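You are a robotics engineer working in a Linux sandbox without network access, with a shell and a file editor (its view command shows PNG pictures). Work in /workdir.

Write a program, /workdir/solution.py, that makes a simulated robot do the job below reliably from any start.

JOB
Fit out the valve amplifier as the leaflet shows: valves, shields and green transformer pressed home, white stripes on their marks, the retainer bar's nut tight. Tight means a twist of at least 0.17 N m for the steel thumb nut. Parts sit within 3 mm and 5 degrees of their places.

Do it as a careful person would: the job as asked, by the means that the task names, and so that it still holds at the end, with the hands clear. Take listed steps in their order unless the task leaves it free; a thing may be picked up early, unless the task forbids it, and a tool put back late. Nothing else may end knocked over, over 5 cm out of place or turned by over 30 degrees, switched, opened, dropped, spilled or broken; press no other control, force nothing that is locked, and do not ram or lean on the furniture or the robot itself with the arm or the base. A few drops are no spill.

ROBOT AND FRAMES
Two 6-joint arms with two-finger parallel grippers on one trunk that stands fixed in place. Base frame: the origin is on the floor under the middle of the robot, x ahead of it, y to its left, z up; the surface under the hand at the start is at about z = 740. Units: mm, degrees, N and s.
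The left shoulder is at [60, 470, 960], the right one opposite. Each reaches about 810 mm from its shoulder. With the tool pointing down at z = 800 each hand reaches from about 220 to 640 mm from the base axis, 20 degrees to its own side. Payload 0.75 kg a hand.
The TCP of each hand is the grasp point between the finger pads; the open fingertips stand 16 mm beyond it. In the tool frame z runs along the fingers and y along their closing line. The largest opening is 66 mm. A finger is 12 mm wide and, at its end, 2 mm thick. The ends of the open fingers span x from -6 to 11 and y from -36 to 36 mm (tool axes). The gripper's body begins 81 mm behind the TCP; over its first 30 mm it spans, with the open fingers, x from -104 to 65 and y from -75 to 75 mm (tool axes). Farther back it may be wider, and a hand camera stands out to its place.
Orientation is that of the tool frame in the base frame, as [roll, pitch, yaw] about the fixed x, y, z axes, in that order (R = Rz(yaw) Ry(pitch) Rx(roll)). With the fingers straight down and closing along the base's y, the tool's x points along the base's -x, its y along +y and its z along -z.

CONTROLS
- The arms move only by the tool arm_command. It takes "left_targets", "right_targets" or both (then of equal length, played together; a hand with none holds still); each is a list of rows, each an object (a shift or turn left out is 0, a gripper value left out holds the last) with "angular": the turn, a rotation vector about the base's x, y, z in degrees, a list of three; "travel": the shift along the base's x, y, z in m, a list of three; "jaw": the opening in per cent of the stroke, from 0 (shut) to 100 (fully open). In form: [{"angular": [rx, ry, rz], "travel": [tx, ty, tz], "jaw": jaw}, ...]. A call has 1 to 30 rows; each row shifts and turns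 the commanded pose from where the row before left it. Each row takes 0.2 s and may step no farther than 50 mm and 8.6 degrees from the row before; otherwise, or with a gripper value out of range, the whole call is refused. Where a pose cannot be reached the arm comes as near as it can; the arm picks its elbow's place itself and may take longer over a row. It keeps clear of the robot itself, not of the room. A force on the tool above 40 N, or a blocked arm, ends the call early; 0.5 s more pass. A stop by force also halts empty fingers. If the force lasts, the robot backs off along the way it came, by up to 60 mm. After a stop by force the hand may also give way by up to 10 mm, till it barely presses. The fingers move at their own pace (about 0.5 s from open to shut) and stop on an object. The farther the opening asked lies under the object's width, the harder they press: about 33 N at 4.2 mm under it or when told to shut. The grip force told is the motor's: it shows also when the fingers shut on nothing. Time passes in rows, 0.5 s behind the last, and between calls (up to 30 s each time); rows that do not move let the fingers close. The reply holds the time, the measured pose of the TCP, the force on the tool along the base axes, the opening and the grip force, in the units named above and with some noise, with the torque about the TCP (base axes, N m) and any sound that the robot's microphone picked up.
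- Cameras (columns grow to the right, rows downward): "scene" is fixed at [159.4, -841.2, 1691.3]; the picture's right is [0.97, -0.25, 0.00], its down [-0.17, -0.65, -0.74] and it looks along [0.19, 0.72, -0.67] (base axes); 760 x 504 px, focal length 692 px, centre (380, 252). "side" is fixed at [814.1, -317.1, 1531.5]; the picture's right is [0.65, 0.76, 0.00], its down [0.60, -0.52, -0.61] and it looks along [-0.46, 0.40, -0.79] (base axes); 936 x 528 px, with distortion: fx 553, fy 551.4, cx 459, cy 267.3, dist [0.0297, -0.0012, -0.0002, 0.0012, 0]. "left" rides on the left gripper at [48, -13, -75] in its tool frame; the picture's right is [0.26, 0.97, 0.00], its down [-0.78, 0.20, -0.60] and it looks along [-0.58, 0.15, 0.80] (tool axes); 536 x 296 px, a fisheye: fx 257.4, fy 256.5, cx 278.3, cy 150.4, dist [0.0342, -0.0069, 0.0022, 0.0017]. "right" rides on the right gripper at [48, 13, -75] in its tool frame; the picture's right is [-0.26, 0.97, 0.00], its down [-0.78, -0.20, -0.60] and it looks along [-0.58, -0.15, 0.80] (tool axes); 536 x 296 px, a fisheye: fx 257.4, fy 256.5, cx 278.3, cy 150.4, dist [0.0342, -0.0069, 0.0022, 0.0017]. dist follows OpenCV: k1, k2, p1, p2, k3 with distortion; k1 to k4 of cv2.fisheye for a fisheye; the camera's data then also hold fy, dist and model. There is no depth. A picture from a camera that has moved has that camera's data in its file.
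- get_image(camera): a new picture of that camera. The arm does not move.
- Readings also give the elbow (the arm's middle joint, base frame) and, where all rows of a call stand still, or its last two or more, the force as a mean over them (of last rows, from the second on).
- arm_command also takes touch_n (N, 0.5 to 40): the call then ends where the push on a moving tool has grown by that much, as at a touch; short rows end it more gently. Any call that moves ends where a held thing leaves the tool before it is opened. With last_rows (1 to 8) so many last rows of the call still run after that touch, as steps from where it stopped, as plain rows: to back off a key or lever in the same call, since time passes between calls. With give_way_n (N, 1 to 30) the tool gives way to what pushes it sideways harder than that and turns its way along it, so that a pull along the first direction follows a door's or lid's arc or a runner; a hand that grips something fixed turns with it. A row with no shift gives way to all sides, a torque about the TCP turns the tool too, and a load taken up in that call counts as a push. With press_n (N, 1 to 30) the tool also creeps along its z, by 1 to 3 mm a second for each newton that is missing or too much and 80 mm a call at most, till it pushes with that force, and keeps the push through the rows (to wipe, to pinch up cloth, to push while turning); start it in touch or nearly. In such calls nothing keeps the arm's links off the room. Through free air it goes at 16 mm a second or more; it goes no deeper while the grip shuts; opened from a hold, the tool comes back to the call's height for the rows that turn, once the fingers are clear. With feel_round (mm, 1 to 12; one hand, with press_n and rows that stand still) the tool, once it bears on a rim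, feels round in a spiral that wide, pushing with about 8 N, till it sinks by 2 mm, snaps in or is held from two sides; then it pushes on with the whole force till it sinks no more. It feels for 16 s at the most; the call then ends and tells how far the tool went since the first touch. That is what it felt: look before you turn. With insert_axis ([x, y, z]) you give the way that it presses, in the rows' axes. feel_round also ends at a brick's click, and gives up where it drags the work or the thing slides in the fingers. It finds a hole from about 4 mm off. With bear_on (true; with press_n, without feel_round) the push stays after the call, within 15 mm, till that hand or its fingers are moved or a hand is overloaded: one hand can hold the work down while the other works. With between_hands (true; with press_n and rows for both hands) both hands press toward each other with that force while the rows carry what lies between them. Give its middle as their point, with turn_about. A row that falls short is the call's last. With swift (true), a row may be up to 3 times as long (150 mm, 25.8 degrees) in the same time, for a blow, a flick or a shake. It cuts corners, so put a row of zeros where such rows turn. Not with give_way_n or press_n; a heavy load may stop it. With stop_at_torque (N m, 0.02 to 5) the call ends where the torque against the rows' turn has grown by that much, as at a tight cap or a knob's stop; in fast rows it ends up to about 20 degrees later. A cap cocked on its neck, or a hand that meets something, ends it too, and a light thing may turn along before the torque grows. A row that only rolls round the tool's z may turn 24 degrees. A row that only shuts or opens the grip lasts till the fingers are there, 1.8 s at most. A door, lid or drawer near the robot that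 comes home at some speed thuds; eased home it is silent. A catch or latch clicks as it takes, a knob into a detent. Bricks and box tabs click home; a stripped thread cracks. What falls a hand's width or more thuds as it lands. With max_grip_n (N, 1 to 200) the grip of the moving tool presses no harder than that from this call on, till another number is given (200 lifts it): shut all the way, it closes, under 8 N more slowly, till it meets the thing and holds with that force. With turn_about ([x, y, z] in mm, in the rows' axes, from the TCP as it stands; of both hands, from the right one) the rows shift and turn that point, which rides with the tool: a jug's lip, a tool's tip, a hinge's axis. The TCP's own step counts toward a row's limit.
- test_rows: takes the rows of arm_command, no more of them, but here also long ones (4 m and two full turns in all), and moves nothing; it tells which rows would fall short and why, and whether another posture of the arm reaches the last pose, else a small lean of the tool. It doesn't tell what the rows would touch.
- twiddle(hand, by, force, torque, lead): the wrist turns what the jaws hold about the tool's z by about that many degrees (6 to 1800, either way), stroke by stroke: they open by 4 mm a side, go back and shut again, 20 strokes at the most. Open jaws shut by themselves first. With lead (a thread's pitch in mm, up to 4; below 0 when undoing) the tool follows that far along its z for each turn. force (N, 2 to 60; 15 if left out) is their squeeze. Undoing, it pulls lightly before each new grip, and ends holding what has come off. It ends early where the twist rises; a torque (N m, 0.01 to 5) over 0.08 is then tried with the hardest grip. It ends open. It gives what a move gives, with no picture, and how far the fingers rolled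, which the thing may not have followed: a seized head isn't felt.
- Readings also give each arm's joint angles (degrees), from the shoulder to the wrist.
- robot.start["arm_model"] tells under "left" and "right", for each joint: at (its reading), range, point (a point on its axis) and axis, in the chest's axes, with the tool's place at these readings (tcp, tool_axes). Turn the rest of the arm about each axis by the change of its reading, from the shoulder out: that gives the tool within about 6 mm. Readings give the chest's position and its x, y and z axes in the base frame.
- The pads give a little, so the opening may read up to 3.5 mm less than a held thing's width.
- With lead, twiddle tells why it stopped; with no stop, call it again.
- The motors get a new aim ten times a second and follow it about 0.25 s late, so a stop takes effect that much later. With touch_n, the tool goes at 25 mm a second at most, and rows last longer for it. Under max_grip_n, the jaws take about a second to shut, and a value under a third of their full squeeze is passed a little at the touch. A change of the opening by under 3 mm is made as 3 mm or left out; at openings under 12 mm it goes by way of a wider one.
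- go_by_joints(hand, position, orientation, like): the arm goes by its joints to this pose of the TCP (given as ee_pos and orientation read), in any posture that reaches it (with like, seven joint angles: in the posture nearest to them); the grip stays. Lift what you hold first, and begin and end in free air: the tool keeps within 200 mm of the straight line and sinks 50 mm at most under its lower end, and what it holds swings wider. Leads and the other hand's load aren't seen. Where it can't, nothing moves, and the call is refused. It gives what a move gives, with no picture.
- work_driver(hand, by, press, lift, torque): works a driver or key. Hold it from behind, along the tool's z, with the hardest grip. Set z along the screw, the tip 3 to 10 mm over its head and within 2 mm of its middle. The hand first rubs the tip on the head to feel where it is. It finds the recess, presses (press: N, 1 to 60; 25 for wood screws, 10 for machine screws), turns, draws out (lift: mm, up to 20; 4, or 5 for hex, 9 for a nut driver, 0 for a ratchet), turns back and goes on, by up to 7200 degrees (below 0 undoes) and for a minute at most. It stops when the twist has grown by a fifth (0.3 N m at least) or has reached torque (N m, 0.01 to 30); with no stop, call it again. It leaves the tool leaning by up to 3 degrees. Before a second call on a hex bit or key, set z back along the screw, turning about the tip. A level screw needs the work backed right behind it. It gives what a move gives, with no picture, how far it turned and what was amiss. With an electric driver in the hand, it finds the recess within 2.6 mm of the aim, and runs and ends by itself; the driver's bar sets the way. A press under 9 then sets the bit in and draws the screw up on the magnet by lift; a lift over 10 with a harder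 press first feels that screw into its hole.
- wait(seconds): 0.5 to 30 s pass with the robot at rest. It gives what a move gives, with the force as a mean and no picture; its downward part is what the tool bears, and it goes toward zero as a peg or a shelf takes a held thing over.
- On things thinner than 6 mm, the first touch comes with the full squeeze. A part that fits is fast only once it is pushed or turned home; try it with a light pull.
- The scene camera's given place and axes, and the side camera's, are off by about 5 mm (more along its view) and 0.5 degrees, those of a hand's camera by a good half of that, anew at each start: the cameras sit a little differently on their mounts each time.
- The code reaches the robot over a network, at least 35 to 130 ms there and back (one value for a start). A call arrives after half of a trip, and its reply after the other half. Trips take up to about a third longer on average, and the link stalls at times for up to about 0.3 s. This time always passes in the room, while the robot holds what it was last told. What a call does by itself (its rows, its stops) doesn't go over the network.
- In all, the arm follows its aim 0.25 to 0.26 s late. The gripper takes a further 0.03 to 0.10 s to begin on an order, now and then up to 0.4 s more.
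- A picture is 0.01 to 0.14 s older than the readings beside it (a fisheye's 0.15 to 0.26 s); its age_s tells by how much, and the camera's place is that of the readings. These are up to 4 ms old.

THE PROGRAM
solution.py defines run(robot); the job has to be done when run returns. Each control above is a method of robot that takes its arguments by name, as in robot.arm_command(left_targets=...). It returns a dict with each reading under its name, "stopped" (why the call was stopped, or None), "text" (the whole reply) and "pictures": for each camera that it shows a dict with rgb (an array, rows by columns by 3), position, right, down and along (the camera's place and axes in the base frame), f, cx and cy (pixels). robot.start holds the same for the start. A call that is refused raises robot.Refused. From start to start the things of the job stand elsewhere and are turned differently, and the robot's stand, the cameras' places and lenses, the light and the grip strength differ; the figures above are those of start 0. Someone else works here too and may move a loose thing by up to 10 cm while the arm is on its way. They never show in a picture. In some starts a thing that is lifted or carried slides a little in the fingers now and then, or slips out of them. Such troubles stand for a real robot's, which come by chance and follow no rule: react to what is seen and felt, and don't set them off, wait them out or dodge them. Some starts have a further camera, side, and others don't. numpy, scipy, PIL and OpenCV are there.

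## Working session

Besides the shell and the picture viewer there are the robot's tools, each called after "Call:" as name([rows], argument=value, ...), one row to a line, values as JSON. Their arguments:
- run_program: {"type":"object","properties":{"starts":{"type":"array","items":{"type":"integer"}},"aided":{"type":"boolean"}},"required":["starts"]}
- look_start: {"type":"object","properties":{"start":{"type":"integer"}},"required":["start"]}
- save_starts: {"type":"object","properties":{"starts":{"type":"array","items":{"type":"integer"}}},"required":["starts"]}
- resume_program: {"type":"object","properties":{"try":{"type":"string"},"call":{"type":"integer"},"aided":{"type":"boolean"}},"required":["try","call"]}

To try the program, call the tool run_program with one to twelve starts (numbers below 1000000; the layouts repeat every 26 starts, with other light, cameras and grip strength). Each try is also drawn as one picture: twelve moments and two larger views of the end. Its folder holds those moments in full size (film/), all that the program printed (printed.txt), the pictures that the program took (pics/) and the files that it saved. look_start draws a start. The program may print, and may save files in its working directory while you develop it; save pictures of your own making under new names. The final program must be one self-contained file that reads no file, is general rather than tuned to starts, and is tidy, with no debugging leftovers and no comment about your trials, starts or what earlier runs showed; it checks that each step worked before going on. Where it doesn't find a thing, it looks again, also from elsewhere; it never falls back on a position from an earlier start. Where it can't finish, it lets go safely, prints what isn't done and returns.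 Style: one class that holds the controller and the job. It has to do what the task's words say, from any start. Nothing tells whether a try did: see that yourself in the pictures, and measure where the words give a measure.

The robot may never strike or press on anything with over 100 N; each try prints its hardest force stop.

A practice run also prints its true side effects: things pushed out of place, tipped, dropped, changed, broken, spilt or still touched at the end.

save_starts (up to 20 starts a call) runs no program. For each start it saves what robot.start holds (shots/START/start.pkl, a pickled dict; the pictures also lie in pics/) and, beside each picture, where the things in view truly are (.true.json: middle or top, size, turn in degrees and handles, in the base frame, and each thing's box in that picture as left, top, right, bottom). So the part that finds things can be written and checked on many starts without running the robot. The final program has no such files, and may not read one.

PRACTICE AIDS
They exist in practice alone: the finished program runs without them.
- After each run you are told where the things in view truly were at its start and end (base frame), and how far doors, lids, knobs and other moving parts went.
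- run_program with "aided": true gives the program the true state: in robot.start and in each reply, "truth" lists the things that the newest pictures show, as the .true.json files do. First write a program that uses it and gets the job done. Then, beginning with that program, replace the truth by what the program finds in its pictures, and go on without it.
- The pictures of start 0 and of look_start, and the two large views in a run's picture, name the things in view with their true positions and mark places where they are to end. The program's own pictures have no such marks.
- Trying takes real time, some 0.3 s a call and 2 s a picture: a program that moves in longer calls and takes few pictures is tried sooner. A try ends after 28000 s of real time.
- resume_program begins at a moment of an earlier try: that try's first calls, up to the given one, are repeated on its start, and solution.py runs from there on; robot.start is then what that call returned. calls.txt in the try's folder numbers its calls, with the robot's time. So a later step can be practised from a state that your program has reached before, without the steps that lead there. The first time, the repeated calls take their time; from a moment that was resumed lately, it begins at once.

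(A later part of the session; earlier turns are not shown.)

```bash
cd /workdir; cat src/35_parts.py src/40_survey.py src/50_plan.py
```

```text
    # ---------------------------------------------------------------- finding the parts

    @staticmethod
    def outline(kind, eye):
        """For each piece of a thing seen from `eye`: outline points, the ways along and out, and which are exposed."""
        ahead = unit(LOOKS[kind][0][0].mean(0) - eye)
        aside = unit(np.cross(ahead, (0.01, 0.02, 1.0)))
        basis = np.column_stack([aside, np.cross(ahead, aside)])

        def flat(points):
            return (100.0 * (points - eye) @ basis / ((points - eye) @ ahead)[:, None]).astype(np.float32)

        hulls = [points[cv2.convexHull(flat(points), returnPoints=False)[:, 0]] for points, *_ in LOOKS[kind]]
        edges = []
        for hull, (_, name, count, _) in zip(hulls, LOOKS[kind]):
            loop = np.vstack([hull, hull[:1]])
            run = np.append(0.0, np.cumsum(np.linalg.norm(np.diff(flat(loop), axis=0), axis=1)))
            stops = (np.arange(count) + 0.5) * run[-1] / count
            points = np.column_stack([np.interp(stops, run, column) for column in loop.T])
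            along = unit(np.diff(loop, axis=0))[np.searchsorted(run, stops) - 1]
            across = unit(np.cross(along, points - eye))
            across *= np.sign(np.sum(across * (points - hull.mean(0)), axis=1))[:, None]
            exposed = np.full(count, np.ptp(hull[:, 2]) > 0.1 or unit(eye - hull.mean(0))[2] > 0.25)
            for other, look in zip(hulls, LOOKS[kind]):
                if other is not hull and look[1] == name != "any":
                    exposed &= [cv2.pointPolygonTest(flat(other), spot, True) < 0.0 for spot in flat(points + 1.5 * across).tolist()]
            edges.append((points, along, across, exposed))
        return edges

    def consensus(self, views, name, points, share=0.5):
        """A quantile of what the views show of a layer at each point; infinite where none sees it."""
        values = np.full((len(views),) + points.shape[:-1], np.inf, np.float32)
        for row, view in zip(values, views):
            pixels = self.project(view, points)
            seen = (self.sample(self.layer(view, "open"), pixels) > 0.99) & (np.linalg.norm(points - view.place, axis=-1) < 480.0)
            row[seen] = self.sample(self.layer(view, name), pixels[seen])
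        values.sort(0)
        ranks = np.rint(share * np.maximum(np.isfinite(values).sum(0) - 1, 0)).astype(int)
        return np.take_along_axis(values, ranks[None], 0)[0]

    def match(self, views, kind, feet, frames, grain, solids):
        """How clearly the outline of a thing shows in the views at each of these poses."""
        middle = UP * np.vstack([look[0] for look in LOOKS[kind]])[:, 2].max() / 2
        slopes = np.arange(-85.0, 90.0, 10.0) if kind not in ("bar", "rack") else np.full(18, 89.0)
        if kind not in self.outlines:
            self.outlines[kind] = [self.outline(kind, middle + 300.0 * spin(1, -slope)[:, 0]) for slope in slopes]
        middles = feet + frames @ middle
        total, weight = np.zeros(len(feet)), np.full(len(feet), 0.5)
        for view in views:
            far = np.linalg.norm(middles - view.place, axis=1)
            seen = np.flatnonzero((self.sample(self.layer(view, "open"), self.project(view, middles)) > 0.99) & (far < 480.0))
            seen = seen[self.in_sight(view.place, middles[seen], solids)]
            eyes = unit(np.einsum("ni,nij->nj", view.place - middles[seen], frames[seen]))
            bins = np.minimum(np.degrees(np.arcsin(eyes[:, 2])) // 10 + 9, 17).astype(int)
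            facing = frames[seen] @ spin(2, bearing(eyes) * (slopes[0] < 0))
            score, count = np.zeros(len(seen)), np.zeros(len(seen))
            for index, (_, name, _, _) in enumerate(LOOKS[kind]):
                points, _, across, exposed = (np.array(column)[:, ::2] for column in zip(*(edges[index] for edges in self.outlines[kind])))
                pairs = np.concatenate([points - grain * across, points + grain * across], 1)[bins]
                pixels = self.project(view, feet[seen, None] + pairs @ np.swapaxes(facing, 1, 2))
                inside, outside = np.split(self.sample(self.layer(view, name.lstrip("-")), pixels), 2, 1)
                step = np.linalg.norm(inside - outside, axis=2) - 0.05 if name == "any" else (inside - outside) * (-1 if name[0] == "-" else 1)
                usable = exposed[bins] & np.logical_and(*np.split(self.sample(self.layer(view, "open"), pixels) > 0.99, 2, 1))
                score += np.sum(np.clip(step / 0.3, -1.0, 1.0) * usable, axis=1)
                count += usable.sum(1)
            trust = (300.0 / far[seen]) ** 2 / 25.0
            total[seen] += trust * score
            weight[seen] += trust * count
        return total / weight

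    def fit(self, views, kind, foot, frame, spread, reaches=(5, 3, 2), pivot=0.0, solids=None, basis=np.eye(3)):
        """Fits a thing's pose to its edges, from a guess that may be off by `spread` (shifts along a basis, turns about a pivot)."""
        centre, pieces = foot + frame @ (pivot * UP if np.ndim(pivot) == 0 else pivot), np.eye(len(LOOKS[kind]))

        def posed(values):
            turn = twist(basis @ values[3:6])
            return centre + basis @ values[:3] + turn @ (foot - centre), turn @ frame

        values, spread = np.zeros(6 + len(pieces)), np.append(spread, np.full(len(pieces), 0.5))
        for reach in reaches:
            place, axes = posed(values)
            tracks, swells, expected = [], [], 0
            for view in views:
                scale = view.focal[0] / np.linalg.norm(place + axes @ LOOKS[kind][0][0].mean(0) - view.place)
                for (points, along, across, exposed), (_, name, _, slack), piece in zip(self.outline(kind, (view.place - place) @ axes), LOOKS[kind], pieces):
                    spots, weight = place + points @ axes.T, 1.0 / np.hypot(1.0, 2.0 * slack * scale)
                    found, normals, clear, shown = self.trace(view, spots, (along @ axes.T, across @ axes.T), name, 0.035, reach + round(slack * scale))
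                    if solids is not None:
                        exposed = exposed & self.in_sight(view.place, spots, solids)
                    if kind in STRIPES:
                        exposed = exposed & ((np.abs(bearing(points)) > 40.0) | (np.abs(along[:, 2]) < 0.7))
                    use = clear & exposed
                    expected += np.sum(shown & exposed)
                    tracks.append((view, points[use], found[use], weight * normals[use]))
                    swells.append(np.tile(weight * scale * piece, (use.sum(), 1)))
            swells = np.vstack(swells)
            values, _, misses = self.adjust(lambda values: self.edge_misses(tracks, *posed(values)) + swells @ values[6:],
                                            values, 0.0 * values, spread / 2.0, 0.25 * reach, 2)
        foot, frame = posed(values)
        return Record(foot=foot, frame=frame, share=np.sum(np.abs(misses) < 1.0) / max(expected, 20), change=values)

    @staticmethod
    def grid(xs, ys, height):
        return np.stack([*np.meshgrid(xs, ys, indexing="ij"), np.full((len(xs), len(ys)), height)], -1)

    def find_bench(self, views):
        """Finds the bay between the two tapes, the bench's front edge and the foot of the leaflet."""
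        xs, ys = np.arange(200.0, 800.0, 3.0), self.amp[0][1] + np.arange(-480.0, 400.0, 2.0)
        light = np.minimum(self.consensus(views, "light", self.grid(xs, ys, TABLE)), 2.0)
        ridge = np.clip(light - np.maximum(np.roll(light, 6, 1), np.roll(light, -6, 1)), 0.0, 0.2)[(xs > 290) & (xs < 650)].mean(0)
        pairs = np.interp(ys - BAY_HALF, ys, ridge) + np.interp(ys + BAY_HALF, ys, ridge)
        self.middle = ys[np.argmax(pairs * (np.abs(ys - self.amp[0][1]) < 170.0))]
        bay = light[:, np.abs(ys - self.middle) < 170.0]
        self.front = xs[np.argmax(np.mean(np.abs(bay - 1.0) < 0.22, axis=1) > 0.5)]
        paper = (np.mean(bay > 1.15, axis=1) > 0.3) & (xs > 600.0)
        self.back = xs[paper.argmax()] - 4.0 if paper.any() else 740.0

    def home_in(self, views, kind, foot, frame, step, count, solids):
        """The best match among the poses a few steps aside of this one."""
        tell, steps = TELLTALES[kind][0], step * np.arange(-count, count + 1.0)
        turns = np.arange(-15.0, 16.0, 5.0) if frame[2, 2] < 0.7 else np.arange(-4.0, 5.0, 2.0) if kind == "bar" else np.zeros(1)
        frames = np.tile(spin(2, turns) @ frame, (len(steps) ** 2, 1, 1))
        feet = np.repeat(self.grid(steps, steps, 0.0).reshape(-1, 3), len(turns), axis=0) + foot + tell * (frame[:, 2] - frames[:, :, 2])
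        best = self.match(views, kind, feet, frames, max(step, 2.0), solids).argmax()
        return feet[best], frames[best]

    def new_part(self, kind, foot, frame, score):
        part = Record(kind=kind, score=score, home=None, doubt=np.inf, looked=np.zeros(360), moves=0, misses=0)
        part.foot, part.frame, part.inside, part.gripped = foot, frame, (foot, frame), (foot, frame)
        part.solid = self.solid_of(kind, foot, frame) if kind in SHAPES else None
        return part

    def candidates(self, views, kind, xs, ys, lying, solids):
        """The best few poses of a kind of thing over a patch of the bench, standing or lying."""
        tell, name, least, grain = TELLTALES[kind]
        if lying:
            levels, frames = [TABLE + SHAPES[kind].radius], spin(2, np.arange(0.0, 360.0, 20.0)) @ spin(1, 90.0)
        else:
            levels = [TABLE + tell + lift for lift in {"bar": [12.0], "shield": [0.0], "nut": [0.0], "rack": [0.0]}.get(kind, [0.0, 12.5])]
            frames = spin(2, np.arange(0.0, 180.0, 6.0) if kind in ("bar", "rack") else np.zeros(1))
        step = grain * (1.5 if lying else 1.0)
        cells = np.array([self.grid(np.arange(*xs, step), np.arange(*ys, step), level) for level in levels])
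        values = np.nan_to_num(self.consensus(views, name.lstrip("-"), cells), posinf=float(name[0] == "-"))
        if name[0] == "-":
            values = np.minimum(ndimage.grey_closing(values, (1, 13, 13)), 1.3) - values
        elif kind in ("bar", "rack"):
            values = ndimage.uniform_filter(values, (1, 7, 7))
        cells = cells[(values > least) & (np.minimum(self.distance(cells, solids), self.beside(cells)) > (6.0 if lying else 0.0))]
        frames = np.tile(frames, (len(cells), 1, 1))
        cells = np.repeat(cells, len(frames) // max(len(cells), 1), axis=0)
        feet = cells - tell * frames[:, :, 2]
        scores, found = self.match(views, kind, feet, frames, grain, solids), []
        while len(found) < 3 + 2 * COUNTS.get(kind, 0) and scores.max(initial=0.0) > 0.12:
            best = scores.argmax()
            scores[np.hypot(*(cells - cells[best]).T[:2]) < 6.0 * grain] = 0.0
            near = [view for view in views if np.linalg.norm(view.place - cells[best]) < 480.0
                    and self.sample(self.layer(view, "open"), self.project(view, cells[best:best + 1]))[0] > 0.99]
            foot, frame = self.home_in(near, kind, feet[best], frames[best], step / 2.5, 2, solids)
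            fit = self.fit(near, kind, foot, frame, (3, 3, 2, 2, 2, 5) if lying else (8, 8, 8, 0.2, 0.2, 8), (2, 2) if lying else (3, 2), tell, solids)
            score = self.match(near, kind, fit.foot[None], fit.frame[None], 2.0, solids)[0]
            found.append(self.new_part(kind, fit.foot, fit.frame, score + fit.share / 2))
        return found

    def find_parts(self, views, xs, ys):
        """Adds the parts that are still unaccounted for, as far as they show on this patch of the bench."""
        for kind in ("bar", "green", "large", "shield", "small", "nut"):
            missing = COUNTS[kind] - sum(part.kind == kind for part in self.parts)
            if not missing:
                continue
            solids = self.solids()
            found = self.candidates(views, kind, xs, ys, False, solids)
            if kind == "small" or kind in ("green", "large") and sum(part.score > 0.9 for part in found) < missing:
                found += self.candidates(views, kind, xs, ys, True, solids)
            for part in sorted(found, key=lambda part: -part.score):
                axis = part.foot + np.linspace(0.45, 0.9, 5)[:, None] * SHAPES[kind].height * part.frame[:, 2]
                apart = self.distance(axis, self.solids()).min() > min(SHAPES[kind].radius, 12.0) - (4.0 if part.frame[2, 2] > 0.7 else 8.0)
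                if missing and apart and part.score > (0.7 if kind == "nut" else 0.55):
                    self.parts.append(part)
                    missing -= 1
            for view in views:
                view.layers = {name: view.layers[name] for name in ("open", "grey") if name in view.layers}

    def find_fixtures(self, views):
        """Finds the rack, and how high the things of the neighbouring bays stand."""
        racks = self.candidates(views, "rack", (self.front + 50.0, self.back - 50.0), (self.middle - 220.0, self.middle + 220.0), False, self.amp_solids())
        for rack in sorted((rack for rack in racks if rack.score > 0.55), key=lambda rack: -rack.score)[:1]:
            self.fixtures.append(np.array([*rack.foot[:2], bearing(rack.frame[:, 0]), 105.0, 55.0, 0.0, TABLE + 22.0]))
        xs, ys, zs = (FIELD_LOW[axis] + FIELD_STEP * np.arange(FIELD_SIZE[axis]) for axis in range(3))
        beside = np.abs(np.abs(ys - self.middle) - BAY_HALF - 110.0) < 90.0
        taken = np.zeros(FIELD_SIZE, bool)
        taken[:, beside, 0] = ((xs > self.front + 10.0) & (xs < self.back))[:, None]
        for level in np.flatnonzero(zs < TABLE + 110.0)[1:]:
            cells = self.grid(xs, ys[beside], zs[level])[taken[:, beside, level - 1]]
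            stays = np.zeros(taken[:, beside, level].shape, bool)
            stays[taken[:, beside, level - 1]] = self.consensus(views, "vivid", cells, 0.2) > 0.3
            taken[:, beside, level] = ndimage.binary_opening(stays, np.ones((3, 3)))
        taken[..., 0] = False
        self.field = (ndimage.distance_transform_edt(~taken) * FIELD_STEP - FIELD_STEP / 2).astype(np.float32)

    def beside(self, points):
        """From each point to the things of the neighbouring bays."""
        cells = np.clip(np.rint((points - FIELD_LOW) / FIELD_STEP), 0, np.array(FIELD_SIZE) - 1).astype(np.int16)
        return self.field[cells[..., 0], cells[..., 1], cells[..., 2]]

    def stripe_signs(self, views, kind, foot, frame, solids=()):
        """For each degree round a keyed part's own axes: how much it looks like the stripe, and how well it is seen."""
        angles = np.arange(360.0)
        total, weight = np.zeros(360), np.zeros(360)
        for view in views:
            for radii, heights, flank, square in STRIPES[kind]:
                points = foot + (np.array(radii)[..., None] * compass(angles)[:, None] + np.array(heights)[..., None] * UP) @ frame.T
                normals = (compass(angles) if np.ndim(heights) else np.tile(UP, (360, 1))) @ frame.T
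                pixels, middles = self.project(view, points), points.mean(1)
                facing = np.sum(normals * unit((view.place - middles) @ (np.eye(3) - np.ndim(heights) * np.outer(frame[:, 2], frame[:, 2]))), axis=1)
                shade = self.sample(self.layer(view, "white" if kind == "large" else "green"), pixels) * (1.0 if kind == "large" else -1.0)
                inside = ndimage.uniform_filter1d(shade, 7, axis=0, mode="wrap")
                ridge = np.quantile(inside - np.maximum(np.roll(shade, flank, 0), np.roll(shade, -flank, 0)), 0.35, axis=1)
                width = np.linalg.norm(np.roll(pixels, 6, 0) - np.roll(pixels, -6, 0), axis=2).mean(1)
                seen = (self.sample(self.layer(view, "open"), pixels).min(1) > 0.99) & (facing > square) & self.in_sight(view.place, middles, solids)
                trust = seen * np.clip(width / 6.0 - 0.25, 0.0, 1.0) * np.clip(np.linalg.norm(pixels[:, 0] - pixels[:, -1], axis=1) / 12.0, 0.0, 1.0)
                total += trust * np.clip(ridge, -0.05, 0.3)
                weight += trust
        return total, weight

    # ---------------------------------------------------------------- the survey

    def park(self, arm):
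        self.follow(arm, self.swing(arm, self.joints_for(arm, np.array([370.0, -430.0 * arm.sign, 1080.0]), attitude(0.0, 10.0), arm.joints)))

    def viewpoint(self, arm, target, heading, lean, distance, off=20.0):
        """Joint angles from which the camera has the target above the fingers, leaning no more than needed."""
        outward = bearing(target - arm.shoulder)
        for share in np.linspace(0.0, 1.0, 21):
            axes = attitude(heading + share * wrap(outward - heading), lean + share * (45.0 - lean))
            place = target - axes @ (distance * spin(1, -off)[:, 2] + (48.0, 0.0, -75.0))
            place[2] = max(place[2], 950.0)
            if self.inverse(arm, place, axes)[1] < 565.0:
                return self.joints_for(arm, place, axes)
        return None

    def visit(self, arm, target, *how):
        joints = self.viewpoint(arm, np.array(target, float), *how)
        if joints is None:
            return []
        self.follow(arm, self.swing(arm, joints), rest=2)
        return [self.look(arm)]

    def survey(self):
        """Looks the bench over with both hands, finds the amplifier and calibrates the arms on it."""
        views = []
        self.park(self.arms["right"])
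        for arm in self.arms.values():
            for row, y in enumerate((215.0, 90.0, -35.0)):
                for x in (290.0, 400.0, 510.0, 630.0)[::-1 if row % 2 else 1]:
                    views += self.visit(arm, (x, -y * arm.sign, TABLE), (15.0, 40.0, 20.0)[row] * arm.sign, -12.0, 310.0)
            own = [view for view in views if view.arm is arm]
            for view in own[::4]:
                self.sight_fingers(view)
            self.amp = self.search_amp(own)
            outward = bearing(self.amp[0] - arm.shoulder)
            for turn, lean, distance in ((55, -10, 270), (15, 35, 240), (-35, 25, 250), (-60, -10, 270)):
                views += self.visit(arm, self.amp[0], outward - turn * arm.sign, lean, distance, 24.0)
            self.park(arm)
            for view in (view for view in views if view.arm is arm):
                self.place_view(view)
                guess = self.search_amp([view], bearing(self.amp[1][:, 0]) + np.arange(-8.0, 9.0, 4.0))
                sighting = self.sight_amp([view], guess, (10, 3), (6, 3, 2, 1.5))
                if sighting.share > 0.75 and sighting.count > 100 and np.linalg.norm(sighting.amp[0] - self.amp[0]) < 45:
                    self.add_sighting(sighting)
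                view.layers.clear()
        self.calibrate()
        self.calibrate()
        for view in views:
            self.place_view(view)
        return views

    # ---------------------------------------------------------------- keeping clear

    @staticmethod
    def finger_cloud(gap):
        """Points on the outline of both fingers in the tool frame."""
        points = []
        for z in (16, 11, 5, -2, -10, -19, -28, -37, -46, -56, -66):
            x0, x1, y0, y1 = (np.interp(-z, -FINGER_SECTIONS[:, 0], column) for column in FINGER_SECTIONS.T[1:])
            points += [(x, gap / 2 + y, z) for x in np.linspace(x0, x1, int((x1 - x0) / 11) + 2) for y in (y0, y1)]
        return np.vstack([points, np.array(points) * (1, -1, 1)])

    @staticmethod
    def body_cloud():
        """Points on the faces of the hand's body in the tool frame."""
        points = []
        for box in HAND_BOXES:
            low, high = np.array(box[::2], float), np.array(box[1::2], float)
            grid = np.stack(np.meshgrid(*(np.linspace(a, b, int((b - a) / 21) + 2) for a, b in zip(low, high))), -1).reshape(-1, 3)
            points.append(grid[np.any((grid == low) | (grid == high), axis=1)])
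        return np.vstack(points)

    def solids(self, *without):
        """All that stands on the bench, as rows for `distance`."""
        rows = [part.solid for part in self.parts if not any(part is other for other in without)]
        return np.vstack([self.amp_solids(), *self.fixtures, *rows])

    def room(self, points, solids):
        """Free room round each point: to the solids, the bench, the beam before it and the leaflets behind it."""
        behind = (self.back + 0.4 * (points[..., 2] - TABLE) - points[..., 0]) / 1.08
        beam = np.maximum(points[..., 0] - BEAM_FRONT, points[..., 2] - BEAM_TOP)
        room = np.minimum(np.minimum(points[..., 2] - TABLE + 3.0, np.minimum(behind, beam)), np.minimum(self.beside(points), 40.0))
        low = points[..., 2] < solids[:, 6].max() + 40.0
        if low.any():
            spots = points[low]
            gaps = np.maximum(np.maximum(spots[:, :2].min(0) - solids[:, :2], solids[:, :2] - spots[:, :2].max(0)), 0.0)
            near = np.linalg.norm(gaps, axis=1) - np.hypot(solids[:, 3], solids[:, 4]) - solids[:, 5] < 40.0
            room[low] = np.minimum(room[low], self.distance(spots, solids[near]))
        return room

    def clearance(self, arm, places, axes, gap, solids, load=None):
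        """Least free room of the fingers, a load, the hand and the forearm at each of these poses."""
        fingers = self.finger_cloud(gap)
        cloud = np.vstack([fingers, np.zeros((0, 3)) if load is None else load, self.body])
        margins = np.where(np.arange(len(cloud)) < len(cloud) - len(self.body), 0.0, 6.0)
        room = self.room((places[..., None, :] + cloud @ np.swapaxes(axes, -1, -2)).astype(np.float32), solids) - margins
        wrist = places - axes[..., 2] * HAND
        forearm = wrist[..., None, :] + unit(arm.shoulder + 330.0 * UP - wrist)[..., None, :] * np.array([[20.0], [50.0], [85.0]])
        return np.minimum(room.min(-1), self.room(forearm - 32.0 * UP, solids).min(-1) - 15.0)

    def path_clearance(self, arm, path):
        """Clearance along a path of joint angles, with what the hand holds."""
        path = np.array([arm.joints, *path])
        fine = [a + (b - a) * share for a, b in zip(path, path[1:]) for share in (0.34, 0.67, 1.0)]
        places, axes = (np.array(column) for column in zip(*(self.tool_pose(arm, joints) for joints in [path[0], *fine])))
        return self.clearance(arm, places, axes, arm.gap, self.solids(arm.holds), arm.holds and arm.holds.cloud)

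    def raised(self, arm, joints, height, stretch=580.0):
        """The same attitude with the tool no lower than this, drawn toward the shoulder as far as the reach asks."""
        place, axes = self.tool_pose(arm, joints)
        place = place + UP * max(height - place[2], 0.0)
        stretch = max(stretch, self.inverse(arm, *self.tool_pose(arm, joints))[1] + 0.5)
        while self.inverse(arm, place, axes)[1] > stretch:
            place = place + 2.0 * unit((arm.shoulder - place) * (1, 1, 0))
        return place, axes

    def travel(self, arm, goal, rest=0):
        """Goes to these joint angles by the lowest way that keeps clear."""
        for other in self.arms.values():
            if other is not arm and -other.sign * self.tool_pose(other)[0][1] < 400.0:
                self.retire(other)
        best = (-np.inf, None)
        for height in (0.0, 860.0, 900.0, 935.0, 970.0, 1010.0, 1050.0):
            rise = self.straight(arm, *self.raised(arm, arm.joints, height), 30.0)
            fall = self.straight(arm, *self.raised(arm, goal, height), 30.0, goal)[::-1] + [goal]
            path = rise + self.swing(arm, fall[0], rise[-1]) + fall[1:]
            path = [joints for before, joints in zip([arm.joints] + path, path) if np.abs(joints - before).max() > 1e-3] or [goal]
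            room = self.path_clearance(arm, path)
            steps = np.arange(len(room))
            wanted = np.minimum(np.minimum(room[0] - 1.0 + 0.6 * steps, room[-1] - 1.0 + 0.6 * steps[::-1]), 16.0)
            best = max(best, (np.min(room - wanted), path), key=lambda entry: entry[0])
            if best[0] >= 0.0:
                break
        if best[0] < -10.0:
            raise Trouble(f"the {arm.side} arm finds no free way")
        self.follow(arm, best[1], rest=rest)

    def retire(self, arm):
        self.move(arm, *self.raised(arm, arm.joints, 1000.0), 35.0)
        self.park(arm)
```

```bash
cd /workdir; cat src/60_grasp.py src/70_handle.py
```

```text
    # ---------------------------------------------------------------- choosing grips

    @staticmethod
    def solid_of(kind, foot, frame):
        shape = SHAPES[kind]
        middle = foot + frame[:, 2] * shape.height / 2
        if kind == "bar":
            return np.array([*middle[:2], bearing(frame[:, 0]), BAR_HALF, shape.radius, 0.0, middle[2] + 4 + BAR_HALF * abs(frame[2, 0])])
        slant = np.hypot(*frame[:2, 2])
        top = middle[2] + abs(frame[2, 2]) * shape.height / 2 + slant * shape.radius
        return np.array([*middle[:2], bearing(frame[:, 2]), slant * max(shape.height - 1.4 * shape.radius, 0.0) / 2, 0.0, shape.radius, top])

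    @staticmethod
    def cloud_of(kind):
        """Points on a part's surface in its own frame."""
        shape = SHAPES[kind]
        if kind == "bar":
            return np.array([(x, y, 0.0) for x in np.linspace(-BAR_HALF, BAR_HALF, 9) for y in (-shape.radius, 0.0, shape.radius)])
        return np.vstack([shape.radius * compass(np.arange(0.0, 360.0, 45.0)) + z * UP for z in np.linspace(0.0, shape.height, 5)])

    def rate(self, arm, kind, foot, frame, places, axes, solids):
        """How well tool poses suit for holding a part where it stands: mm of free room, less some drawbacks."""
        joints, stretch = self.inverse(arm, places, axes)
        stretch = np.maximum(stretch, self.inverse(arm, places + 60.0 * UP, axes)[1] - 4.0)
        usable = (stretch < 599.0) & (joints[..., 4] > 9.0) & (axes[..., 2, 2] < -0.2) & (np.abs(axes[..., 2, 1]) < 0.7)
        joints = joints - arm.error[:6]
        usable &= np.all((joints > JOINT_LOW) & (joints < JOINT_HIGH), axis=-1)
        merit = np.full(usable.shape, -99.0)
        if usable.any():
            room = self.clearance(arm, places[usable], axes[usable], 2.0 * SHAPES[kind].radius + OPENING, solids)
            body = places[usable][:, None] + self.body @ np.swapaxes(axes[usable], -1, -2)
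            room = np.minimum(room, self.distance(body.astype(np.float32), [self.solid_of(kind, foot, frame)]).min(-1) - 3.0)
            merit[usable] = np.minimum(room, 9.0 + 0.1 * room)
        merit -= 0.1 * np.maximum(stretch - 570.0, 0.0) + 0.3 * np.maximum(joints[..., 1] - 62.0, 0.0) + 0.1 * np.maximum(28.0 - joints[..., 4], 0.0)
        return merit - 0.01 * np.maximum(np.abs(joints[..., 5]) - 90.0, 0.0) - 6.0 * np.abs(axes[..., 2, 1])

    def grip_tables(self, kind, foot, frame, solids, depth=None):
        """For each arm the tool poses round a part, by grip, lean and turn, and how well each one suits."""
        shape = SHAPES[kind]
        turned = frame @ spin(2, np.arange(0.0, 360.0, 180.0 if kind == "bar" else TURN_STEP))
        spots = np.array([(along, 0.0, height) for along, height in shape.grips])
        axes = np.broadcast_to(turned @ attitude(0.0, LEANS)[:, None], (len(spots), len(LEANS), len(turned), 3, 3))
        places = foot + np.einsum("tij,gj->gti", turned, spots)[:, None] - axes @ (PAD[0], 0.0, depth or shape.depth)
        unseen = np.maximum((spots[:, 2:] - 5.0) * np.sin(np.radians(LEANS)) - 34.0, 0.0)
        drawback = (np.interp(LEANS, (-60.0, -5.0, 15.0, 40.0, 75.0), (4.0, 0.4, 0.0, 0.5, 2.6)) + 0.12 * unseen + 0.5 * np.arange(len(spots))[:, None])[..., None]
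        return [Record(arm=arm, places=places, axes=axes, merit=self.rate(arm, kind, foot, frame, places, axes, solids) - drawback)
                for arm in self.arms.values()]

    @staticmethod
    def depth_for(part):
        """How far along the fingers a part is taken: one that lies needs the very tips."""
        return 10.5 if part.kind == "small" and part.frame[2, 2] < 0.7 else SHAPES[part.kind].depth

    def tables_of(self, part, *more):
        return self.grip_tables(part.kind, part.foot, part.frame, np.vstack([self.solids(part), *more]), self.depth_for(part))

    @staticmethod
    def with_leeway(merit):
        """The merit of poses from which the hand also has to go round the part."""
        near, far = (ndimage.minimum_filter1d(np.maximum(merit, floor), size, mode="wrap") for floor, size in ((-6.0, 5), (0.0, 11)))
        return np.minimum(merit, 0.75 * near + 0.25 * far + 1.0)

    def best_move(self, part, sources, targets, turning=False):
        """The best grip with which one hand can both take a part and put it, with its stripe nearest to the mark."""
        moves = []
        for source, target in zip(sources, targets):
            taking, putting = source.merit[..., None], (self.with_leeway(target.merit) if turning else target.merit)[..., None, :]
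            merit = 0.9 * np.minimum(taking, putting) + 0.1 * np.maximum(taking, putting)
            if turning and np.isfinite(part.doubt):
                turns = np.arange(0.0, 360.0, TURN_STEP)
                merit = merit - 0.012 * np.abs(wrap(turns[:, None] - turns))
            index = np.unravel_index(merit.argmax(), merit.shape)
            moves.append(Record(part=part, merit=merit[index], arm=source.arm, place=source.places[index[:3]], axes=source.axes[index[:3]], aside=None))
        return max(moves, key=lambda move: move.merit)

    def free_spots(self, part, count=5):
        """Some places on the bench, apart from each other, that are clear and easy to reach."""
        cells = self.grid(np.arange(self.front + 35.0, 560.0, 10.0), self.middle + np.arange(-190.0, 191.0, 10.0), TABLE).reshape(-1, 3)
        solids, size = self.solids(), BAR_HALF if part.kind == "bar" else SHAPES[part.kind].radius
        room = np.minimum(self.distance(cells + 5.0 * UP, solids), self.beside(cells + 12.0 * UP)) - size
        far = np.max([np.linalg.norm((cells - arm.shoulder)[:, :2], axis=1) for arm in self.arms.values()], axis=0)
        score, spots = np.where(room > 14.0, np.minimum(room, 45.0) - 0.12 * np.maximum(far - 560.0, 0.0), -np.inf), []
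        while len(spots) < count and np.isfinite(score.max()):
            spots.append(cells[score.argmax()])
            score[np.linalg.norm(cells - spots[-1], axis=1) < 70.0] = -np.inf
        return spots

    def move_aside(self, part, sources, targets=None, more=()):
        """The best move of a part to a free spot from which it can go on to its targets, or be taken at all."""
        best = Record(merit=-99.0)
        solids = np.vstack([self.solids(part), *more])
        for spot in self.free_spots(part):
            for yaw in range(0, 180, 30) if part.kind == "bar" else [0]:
                tables = self.grip_tables(part.kind, spot, spin(2, yaw), solids)
                depth = self.depth_for(part)
                arrivals = tables if depth == SHAPES[part.kind].depth else self.grip_tables(part.kind, spot, spin(2, yaw), solids, depth)
                move = self.best_move(part, sources, arrivals)
                onward = self.best_move(part, tables, targets or tables, part.kind in TURNED and targets is not None).merit
                move.merit, move.aside = 0.9 * min(move.merit, onward) + 0.1 * max(move.merit, onward), (spot, spin(2, yaw))
                best = max(best, move, key=lambda move: move.merit)
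        return best

    def home_pose(self, kind, spot, amp=None):
        """Foot and axes of a part at home, its stripe along the first axis."""
        amp = amp or self.amp
        return self.on_amp(*spot, SHAPES[kind].home, amp), amp[1] @ spin(2, -90.0 * (kind in STRIPES))

    def home_solid(self, kind, spot):
        return self.solid_of(kind, *self.home_pose(kind, spot))

    def in_order(self, steps, before=()):
        """Sorts steps so that each leaves the hands room for the later ones."""
        def ease(step):
            solids = np.vstack([self.amp_solids(), *(self.home_solid(*other) for other in [*before, *steps] if other != step)])
            merits = [table.merit for table in self.grip_tables(step[0], *self.home_pose(*step), solids)]
            return max((self.with_leeway(merit) if step[0] in TURNED else merit).max() for merit in merits)

        steps, order = list(steps), []
        while steps:
            order.insert(0, max(steps, key=ease))
            steps.remove(order[0])
        return order

    def loose(self, kind=None):
        return [part for part in self.parts if part.home is None and kind in (None, part.kind)]

    def next_move(self, kind, spot):
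        """What to carry next toward filling a place: the part itself, or something that has to be set aside first."""
        options, filled = [], self.home_solid(kind, spot)
        for part in self.loose(kind):
            sources, solids = self.tables_of(part), self.solids(part)
            targets = self.grip_tables(kind, *self.home_pose(kind, spot), solids, self.depth_for(part))
            move = self.best_move(part, sources, targets, kind in TURNED)
            if move.merit < 5.0 and part.moves < 3:
                aside = self.move_aside(part, sources, self.grip_tables(kind, *self.home_pose(kind, spot), solids))
                move = aside if aside.merit > move.merit + 1.5 else move
            options.append(move)
        move = max(options, key=lambda move: min(move.merit, 6.0) + 0.01 * move.part.foot[0] - 1.5 * (move.aside is not None) - 2.0 * move.part.misses)
        for part in self.loose():
            if part is not move.part and move.aside is None and part.moves < 2:
                later = max(table.merit.max() for table in self.tables_of(part, filled))
                if later < 4.0:
                    aside = self.move_aside(part, self.tables_of(part), None, [filled])
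                    move = aside if aside.merit > max(later + 2.0, -2.0) else move
        return move

    # ---------------------------------------------------------------- taking, holding and letting go

    def put_at(self, part, foot, frame):
        part.foot, part.frame, part.solid = foot, frame, self.solid_of(part.kind, foot, frame)

    @staticmethod
    def hand_for(part, foot, frame):
        """The tool pose that puts a held part at this pose."""
        axes = frame @ part.inside[1].T
        return foot - axes @ part.inside[0], axes

    def held_pose(self, arm, inside=None):
        place, axes = self.tool_pose(arm)
        foot, frame = inside or arm.holds.inside
        return place + axes @ foot, axes @ frame

    def hold_as(self, arm, foot, frame):
        """Notes where the held part is in the hand."""
        part, (place, axes) = arm.holds, self.tool_pose(arm)
        part.inside = ((foot - place) @ axes, axes.T @ frame)
        part.cloud = part.inside[0] + self.cloud_of(part.kind) @ part.inside[1].T

    def past_load(self, view):
        """The view with the held part blanked out."""
        mask = self.open_area(view)
        if view.arm.holds:
            corners = self.project(view, view.arm.holds.cloud, self.mounted(view.arm, view.mount))
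            hull = cv2.convexHull(np.rint(np.clip(corners, -2000, 2000)).astype(np.int32))
            cv2.polylines(cv2.fillConvexPoly(mask, hull, 0.0), [hull], True, 0.0, 9)
        return Record(**{**vars(view), "layers": {**view.layers, "open": mask}})

    def vantage(self, arm, place, axes, points, solids):
        """Joint angles near a tool pose, and no lower, from which the camera sees most of these points."""
        view = self.past_load(Record(**{**vars(arm.view), "gap": arm.gap}))
        ways = np.meshgrid(np.arange(-30.0, 151.0, 15.0), np.arange(-60.0, 61.0, 20.0), np.arange(0.0, 61.0, 20.0), np.arange(0.0, 37.0, 12.0))
        ways = np.stack(ways, -1).reshape(-1, 4)
        places, axes = place + ways[:, :3] @ spin(2, bearing(axes[:, 1]) + 90.0).T, axes @ spin(1, ways[:, 3])
        camera = self.mounted(arm)
        seen = self.sample(cv2.erode(view.layers["open"], np.ones((13, 13)), borderValue=0), self.project(view, (points - places[:, None]) @ axes, camera))
        eyes = np.repeat(places + axes @ camera[0], len(points), axis=0)
        seen *= self.in_sight(eyes, np.tile(points, (len(places), 1)), solids).reshape(seen.shape)
        joints, stretch = self.inverse(arm, places, axes)
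        score = np.minimum(seen.mean(1), 0.95) - np.linalg.norm(ways * (1, 1, 1, 2.5), axis=1) / 500.0
        score -= 9.0 * ((stretch > 599.0) | (joints[:, 4] < 9.0) | np.any((joints < JOINT_LOW) | (joints > JOINT_HIGH), axis=1))
        best = np.argsort(-score)[:150]
        room = self.clearance(arm, places[best], axes[best], arm.gap, self.solids(arm.holds), arm.holds and arm.holds.cloud)
        best = best[np.argmax(score[best] - 0.05 * np.maximum(10.0 - room, 0.0))]
        return self.joints_for(arm, places[best], axes[best])

    def confirm(self, part, views, steps):
        """Corrects the pose of a loose part by close views; tells whether it shows there."""
        solids, tell, lying = self.solids(part), TELLTALES[part.kind][0], part.frame[2, 2] < 0.7
        solids = solids[solids[:, 6] > TABLE + 20.0]
        foot, frame = part.foot, part.frame
        if steps:
            level = SHAPES[part.kind].radius - tell * frame[2, 2] if lying else 12.0 * (foot[2] > TABLE + 6.0)
            foot, frame = self.home_in(views, part.kind, np.append(foot[:2], TABLE + level), frame, 1.5, steps, solids)
        depth = 0.5 if steps else 2.0
        spread = (4, 4, depth, 2, 2, 6) if lying else (5, 5, depth, 0.5, 0.5, 5 if part.kind == "bar" else 0.01)
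        fit = self.fit(views, part.kind, foot, frame, spread, (6, 3, 2), tell, solids)
        part.score = self.match(views, part.kind, fit.foot[None], fit.frame[None], 1.5, solids)[0] + fit.share / 2
        if part.score > 0.45:
            self.put_at(part, fit.foot, fit.frame)
        return part.score > 0.45

    def forget(self, part):
        self.parts = [other for other in self.parts if other is not part]
        self.last_seen = part.foot

    def take(self, move):
        """Finds a part again from close by, grips it and lifts it."""
        part, arm = move.part, move.arm
        part.inside = part.planned = ((part.foot - move.place) @ move.axes, move.axes.T @ part.frame)
        self.set_jaw(arm, self.opening_for(arm, part, move.place, move.axes), 1)
        points = part.foot + self.cloud_of(part.kind) @ part.frame.T
        self.travel(arm, self.vantage(arm, np.append(move.place[:2], part.solid[6] + 28.0), move.axes, points, self.solids(part)), rest=2)
        views = [self.look(arm)]
        if not self.confirm(part, views, 5):
            self.forget(part)
            raise Trouble(f"a {NAMES[part.kind]} is not where it was")
        self.reach_for(arm, part)
        views.append(self.look(arm))
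        self.confirm(part, views, 0)
        self.read_stripe(part, views, self.solids(part))
        self.clasp(arm, part)
        self.move(arm, *self.raised(arm, arm.joints, self.tool_pose(arm)[0][2] + 35.0, 602.0), 10.0, rest=1)
        self.inspect(arm)

    def reach_for(self, arm, part):
        """Brings the open fingers down on both sides of a part."""
        pad = np.array([PAD[0], 0.0, self.depth_for(part)])
        place, axes = self.hand_for(part, part.foot, part.frame)
        above = self.raised(arm, self.joints_for(arm, place, axes), part.solid[6] + 28.0, 602.0)[0]
        self.travel(arm, self.joints_for(arm, above, axes), rest=1)
        self.settle(arm, pad, above + axes @ pad, 2.0, 8.0)
        if not self.lower(arm, pad, place + axes @ pad, axes):
            raise Trouble(f"the fingers met something over a {NAMES[part.kind]}")
        self.settle(arm, pad, place + axes @ pad, 1.5, 2.5)

    def clasp(self, arm, part):
        """Shuts the fingers on a part, which they bring into the middle and square to themselves."""
        place, axes = self.hand_for(part, part.foot, part.frame)
        self.settle(arm, PAD, place + axes @ PAD)
        self.set_jaw(arm, 0.0)
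        if abs(arm.gap - 2.0 * SHAPES[part.kind].radius + 1.0) > 3.5:
            self.set_jaw(arm, 2.0 * SHAPES[part.kind].radius + OPENING + 3.0)
            raise Trouble(f"the fingers did not close on the {NAMES[part.kind]}")
        place, axes = self.tool_pose(arm)
        across = axes[:, 1] @ part.frame * ((0, 1, 0) if part.kind == "bar" else (1, 1, 0))
        turn = twist(np.degrees(np.cross(part.frame @ unit(across), axes[:, 1])))
        foot = place + turn @ (part.foot - place)
        arm.holds = part
        self.hold_as(arm, foot - ((foot - place) @ axes[:, 1]) * axes[:, 1], turn @ part.frame)
        part.gripped = part.inside

    def inspect(self, arm, carried=True):
        """Looks at the held part and corrects how it sits in the fingers, also after a slip."""
        part, view = arm.holds, self.look(arm)
        if arm.gap < 2.0 * SHAPES[part.kind].radius - 9.0:
            arm.holds = None
            self.forget(part)
            self.last_seen = view.tool[0]
            raise Trouble(f"the {NAMES[part.kind]} slipped out of the fingers")
        foot, frame = self.held_pose(arm, part.gripped)
        basis = np.column_stack([np.cross(view.tool[1][:, 1], frame[:, 2]), view.tool[1][:, 1], frame[:, 2]])
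        pad = view.tool[0] + view.tool[1] @ PAD
        spread = (1.0, 1.0, 1.5, 1.5, 3.0, 1.5) if part.kind == "bar" else (0.5, 1.5, 1.5, 1.5, 0.3, 0.01)
        fit = self.fit([view], part.kind, foot, frame, spread, (5, 3, 2), (pad - foot) @ frame, None, basis)
        if carried:
            slips = np.stack(np.meshgrid(np.arange(-6.0, 6.1, 1.5), np.arange(-15.0, 6.1, 1.5), np.arange(-18.0, 18.1, 3.0)), -1).reshape(-1, 3)
            turns = basis @ spin(1, slips[:, 2]) @ basis.T
            feet, frames = pad + turns @ (foot - pad) + slips[:, :2] @ basis[:, ::2].T, turns @ frame
            size = np.linalg.norm(slips * (4.0, 1.0, 0.5 if part.kind == "bar" else 2.5), axis=1)
            best = np.argmax(self.match([view], part.kind, feet, frames, 1.5, ()) - 0.008 * size)
            slid = self.fit([view], part.kind, feet[best], frames[best], spread, (5, 3, 2), (pad - foot) @ frame, None, basis)
            if slid.share > max(fit.share + 0.18, 0.5):
                self.hold_as(arm, slid.foot, slid.frame)
                part.gripped, fit = part.inside, slid
        if fit.share > 0.4:
            self.hold_as(arm, fit.foot, fit.frame)
        self.put_at(part, *self.held_pose(arm))
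        return view

    def read_stripe(self, part, views, solids=()):
        """Turns a keyed part's first axis toward its stripe as the views show it; the more squarely seen, the more it counts."""
        if part.kind not in STRIPES:
            return
        total, weight = self.stripe_signs(views, part.kind, part.foot, part.frame, solids)
        score = ndimage.gaussian_filter1d(total / (weight + 0.5), 2.0, mode="wrap")
        near = score.argmax() + np.arange(-10, 11)
        if score.max() < 0.04 or weight[near % 360].min() < 0.3:
            part.looked += ndimage.minimum_filter1d(weight, 21, mode="wrap")
            part.doubt = np.inf if part.looked[0] > 1.5 and part.doubt > 3.0 else part.doubt
            return
        angle = wrap(np.average(near, weights=np.maximum(score[near % 360] - 0.5 * score.max(), 0.0)))
        eye = (views[-1].place - part.foot) @ part.frame
        doubt = np.hypot(0.9, 5.0 * np.sin(np.radians(bearing(eye) - angle))) + 3.0 * (len(views) > 2)
        share = 1.0 if abs(angle) > 12.0 else 1.0 / (1.0 + (doubt / part.doubt) ** 2)
        turn = spin(2, share * angle)
        part.frame, part.looked = part.frame @ turn, np.zeros(360)
        part.doubt = doubt if abs(angle) > 12.0 else min(doubt, part.doubt)
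        part.inside, part.gripped = ((foot, frame @ turn) for foot, frame in (part.inside, part.gripped))

    def best_turn(self, arm, foot, frame, free=True):
        """Axes for the held part at a place that suit the hand: any turn of `frame`, the nearer the better for a stripe."""
        part = arm.holds
        turns = np.arange(-180.0, 180.0, 180.0 if part.kind == "bar" else TURN_STEP)
        frames = frame @ spin(2, turns)
        places, axes = self.hand_for(part, foot, frames)
        merit = self.rate(arm, part.kind, foot, frame, places, axes, self.solids(part))
        if part.kind in TURNED and not free:
            merit = self.with_leeway(merit) - 0.012 * np.abs(turns) * np.isfinite(part.doubt)
        return frames[merit.argmax()], merit.max()

    def opening_for(self, arm, part, place, axes):
        """How wide the fingers may open round a part at this tool pose."""
        gaps, solids = np.minimum(2.0 * SHAPES[part.kind].radius + np.arange(8.0, 25.0, 2.0), STROKE), self.solids(part)
        rooms = [self.room(place + self.finger_cloud(gap) @ axes.T, solids).min() for gap in gaps]
        return gaps[np.argmax(np.minimum(rooms, (gaps - gaps[0]) / 2.0 + 4.0) + 0.01 * gaps)]

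    def release(self, arm):
        """Opens the fingers without a jerk and lifts them clear of the part."""
        part = arm.holds
        self.relax(arm, 0.8)
        self.set_jaw(arm, self.opening_for(arm, part, *self.tool_pose(arm)), 2)
        arm.holds = None
        self.rise(arm, part.solid[6] + 30.0)

    def rise(self, arm, height):
        self.move(arm, *self.raised(arm, arm.joints, height, 602.0), 10.0)

    def set_down(self, arm, spot, frame):
        """Stands the held part on the bench."""
        part = arm.holds
        frame, merit = self.best_turn(arm, spot, frame)
        self.travel(arm, self.joints_for(arm, *self.hand_for(part, spot + 22.0 * UP, frame)), rest=2)
        self.inspect(arm)
        self.move(arm, *self.hand_for(part, spot + 7.0 * UP, frame), 6.0, rest=2)
        self.touch_down(arm, part.inside[0], spot - 12.0 * UP)
        foot, frame = self.held_pose(arm)
        self.put_at(part, np.append(foot[:2], np.clip(foot[2], TABLE - 3.0, TABLE + 3.0)), spin(2, bearing(frame[:, 0])))
        part.moves += 1
        self.release(arm)
```

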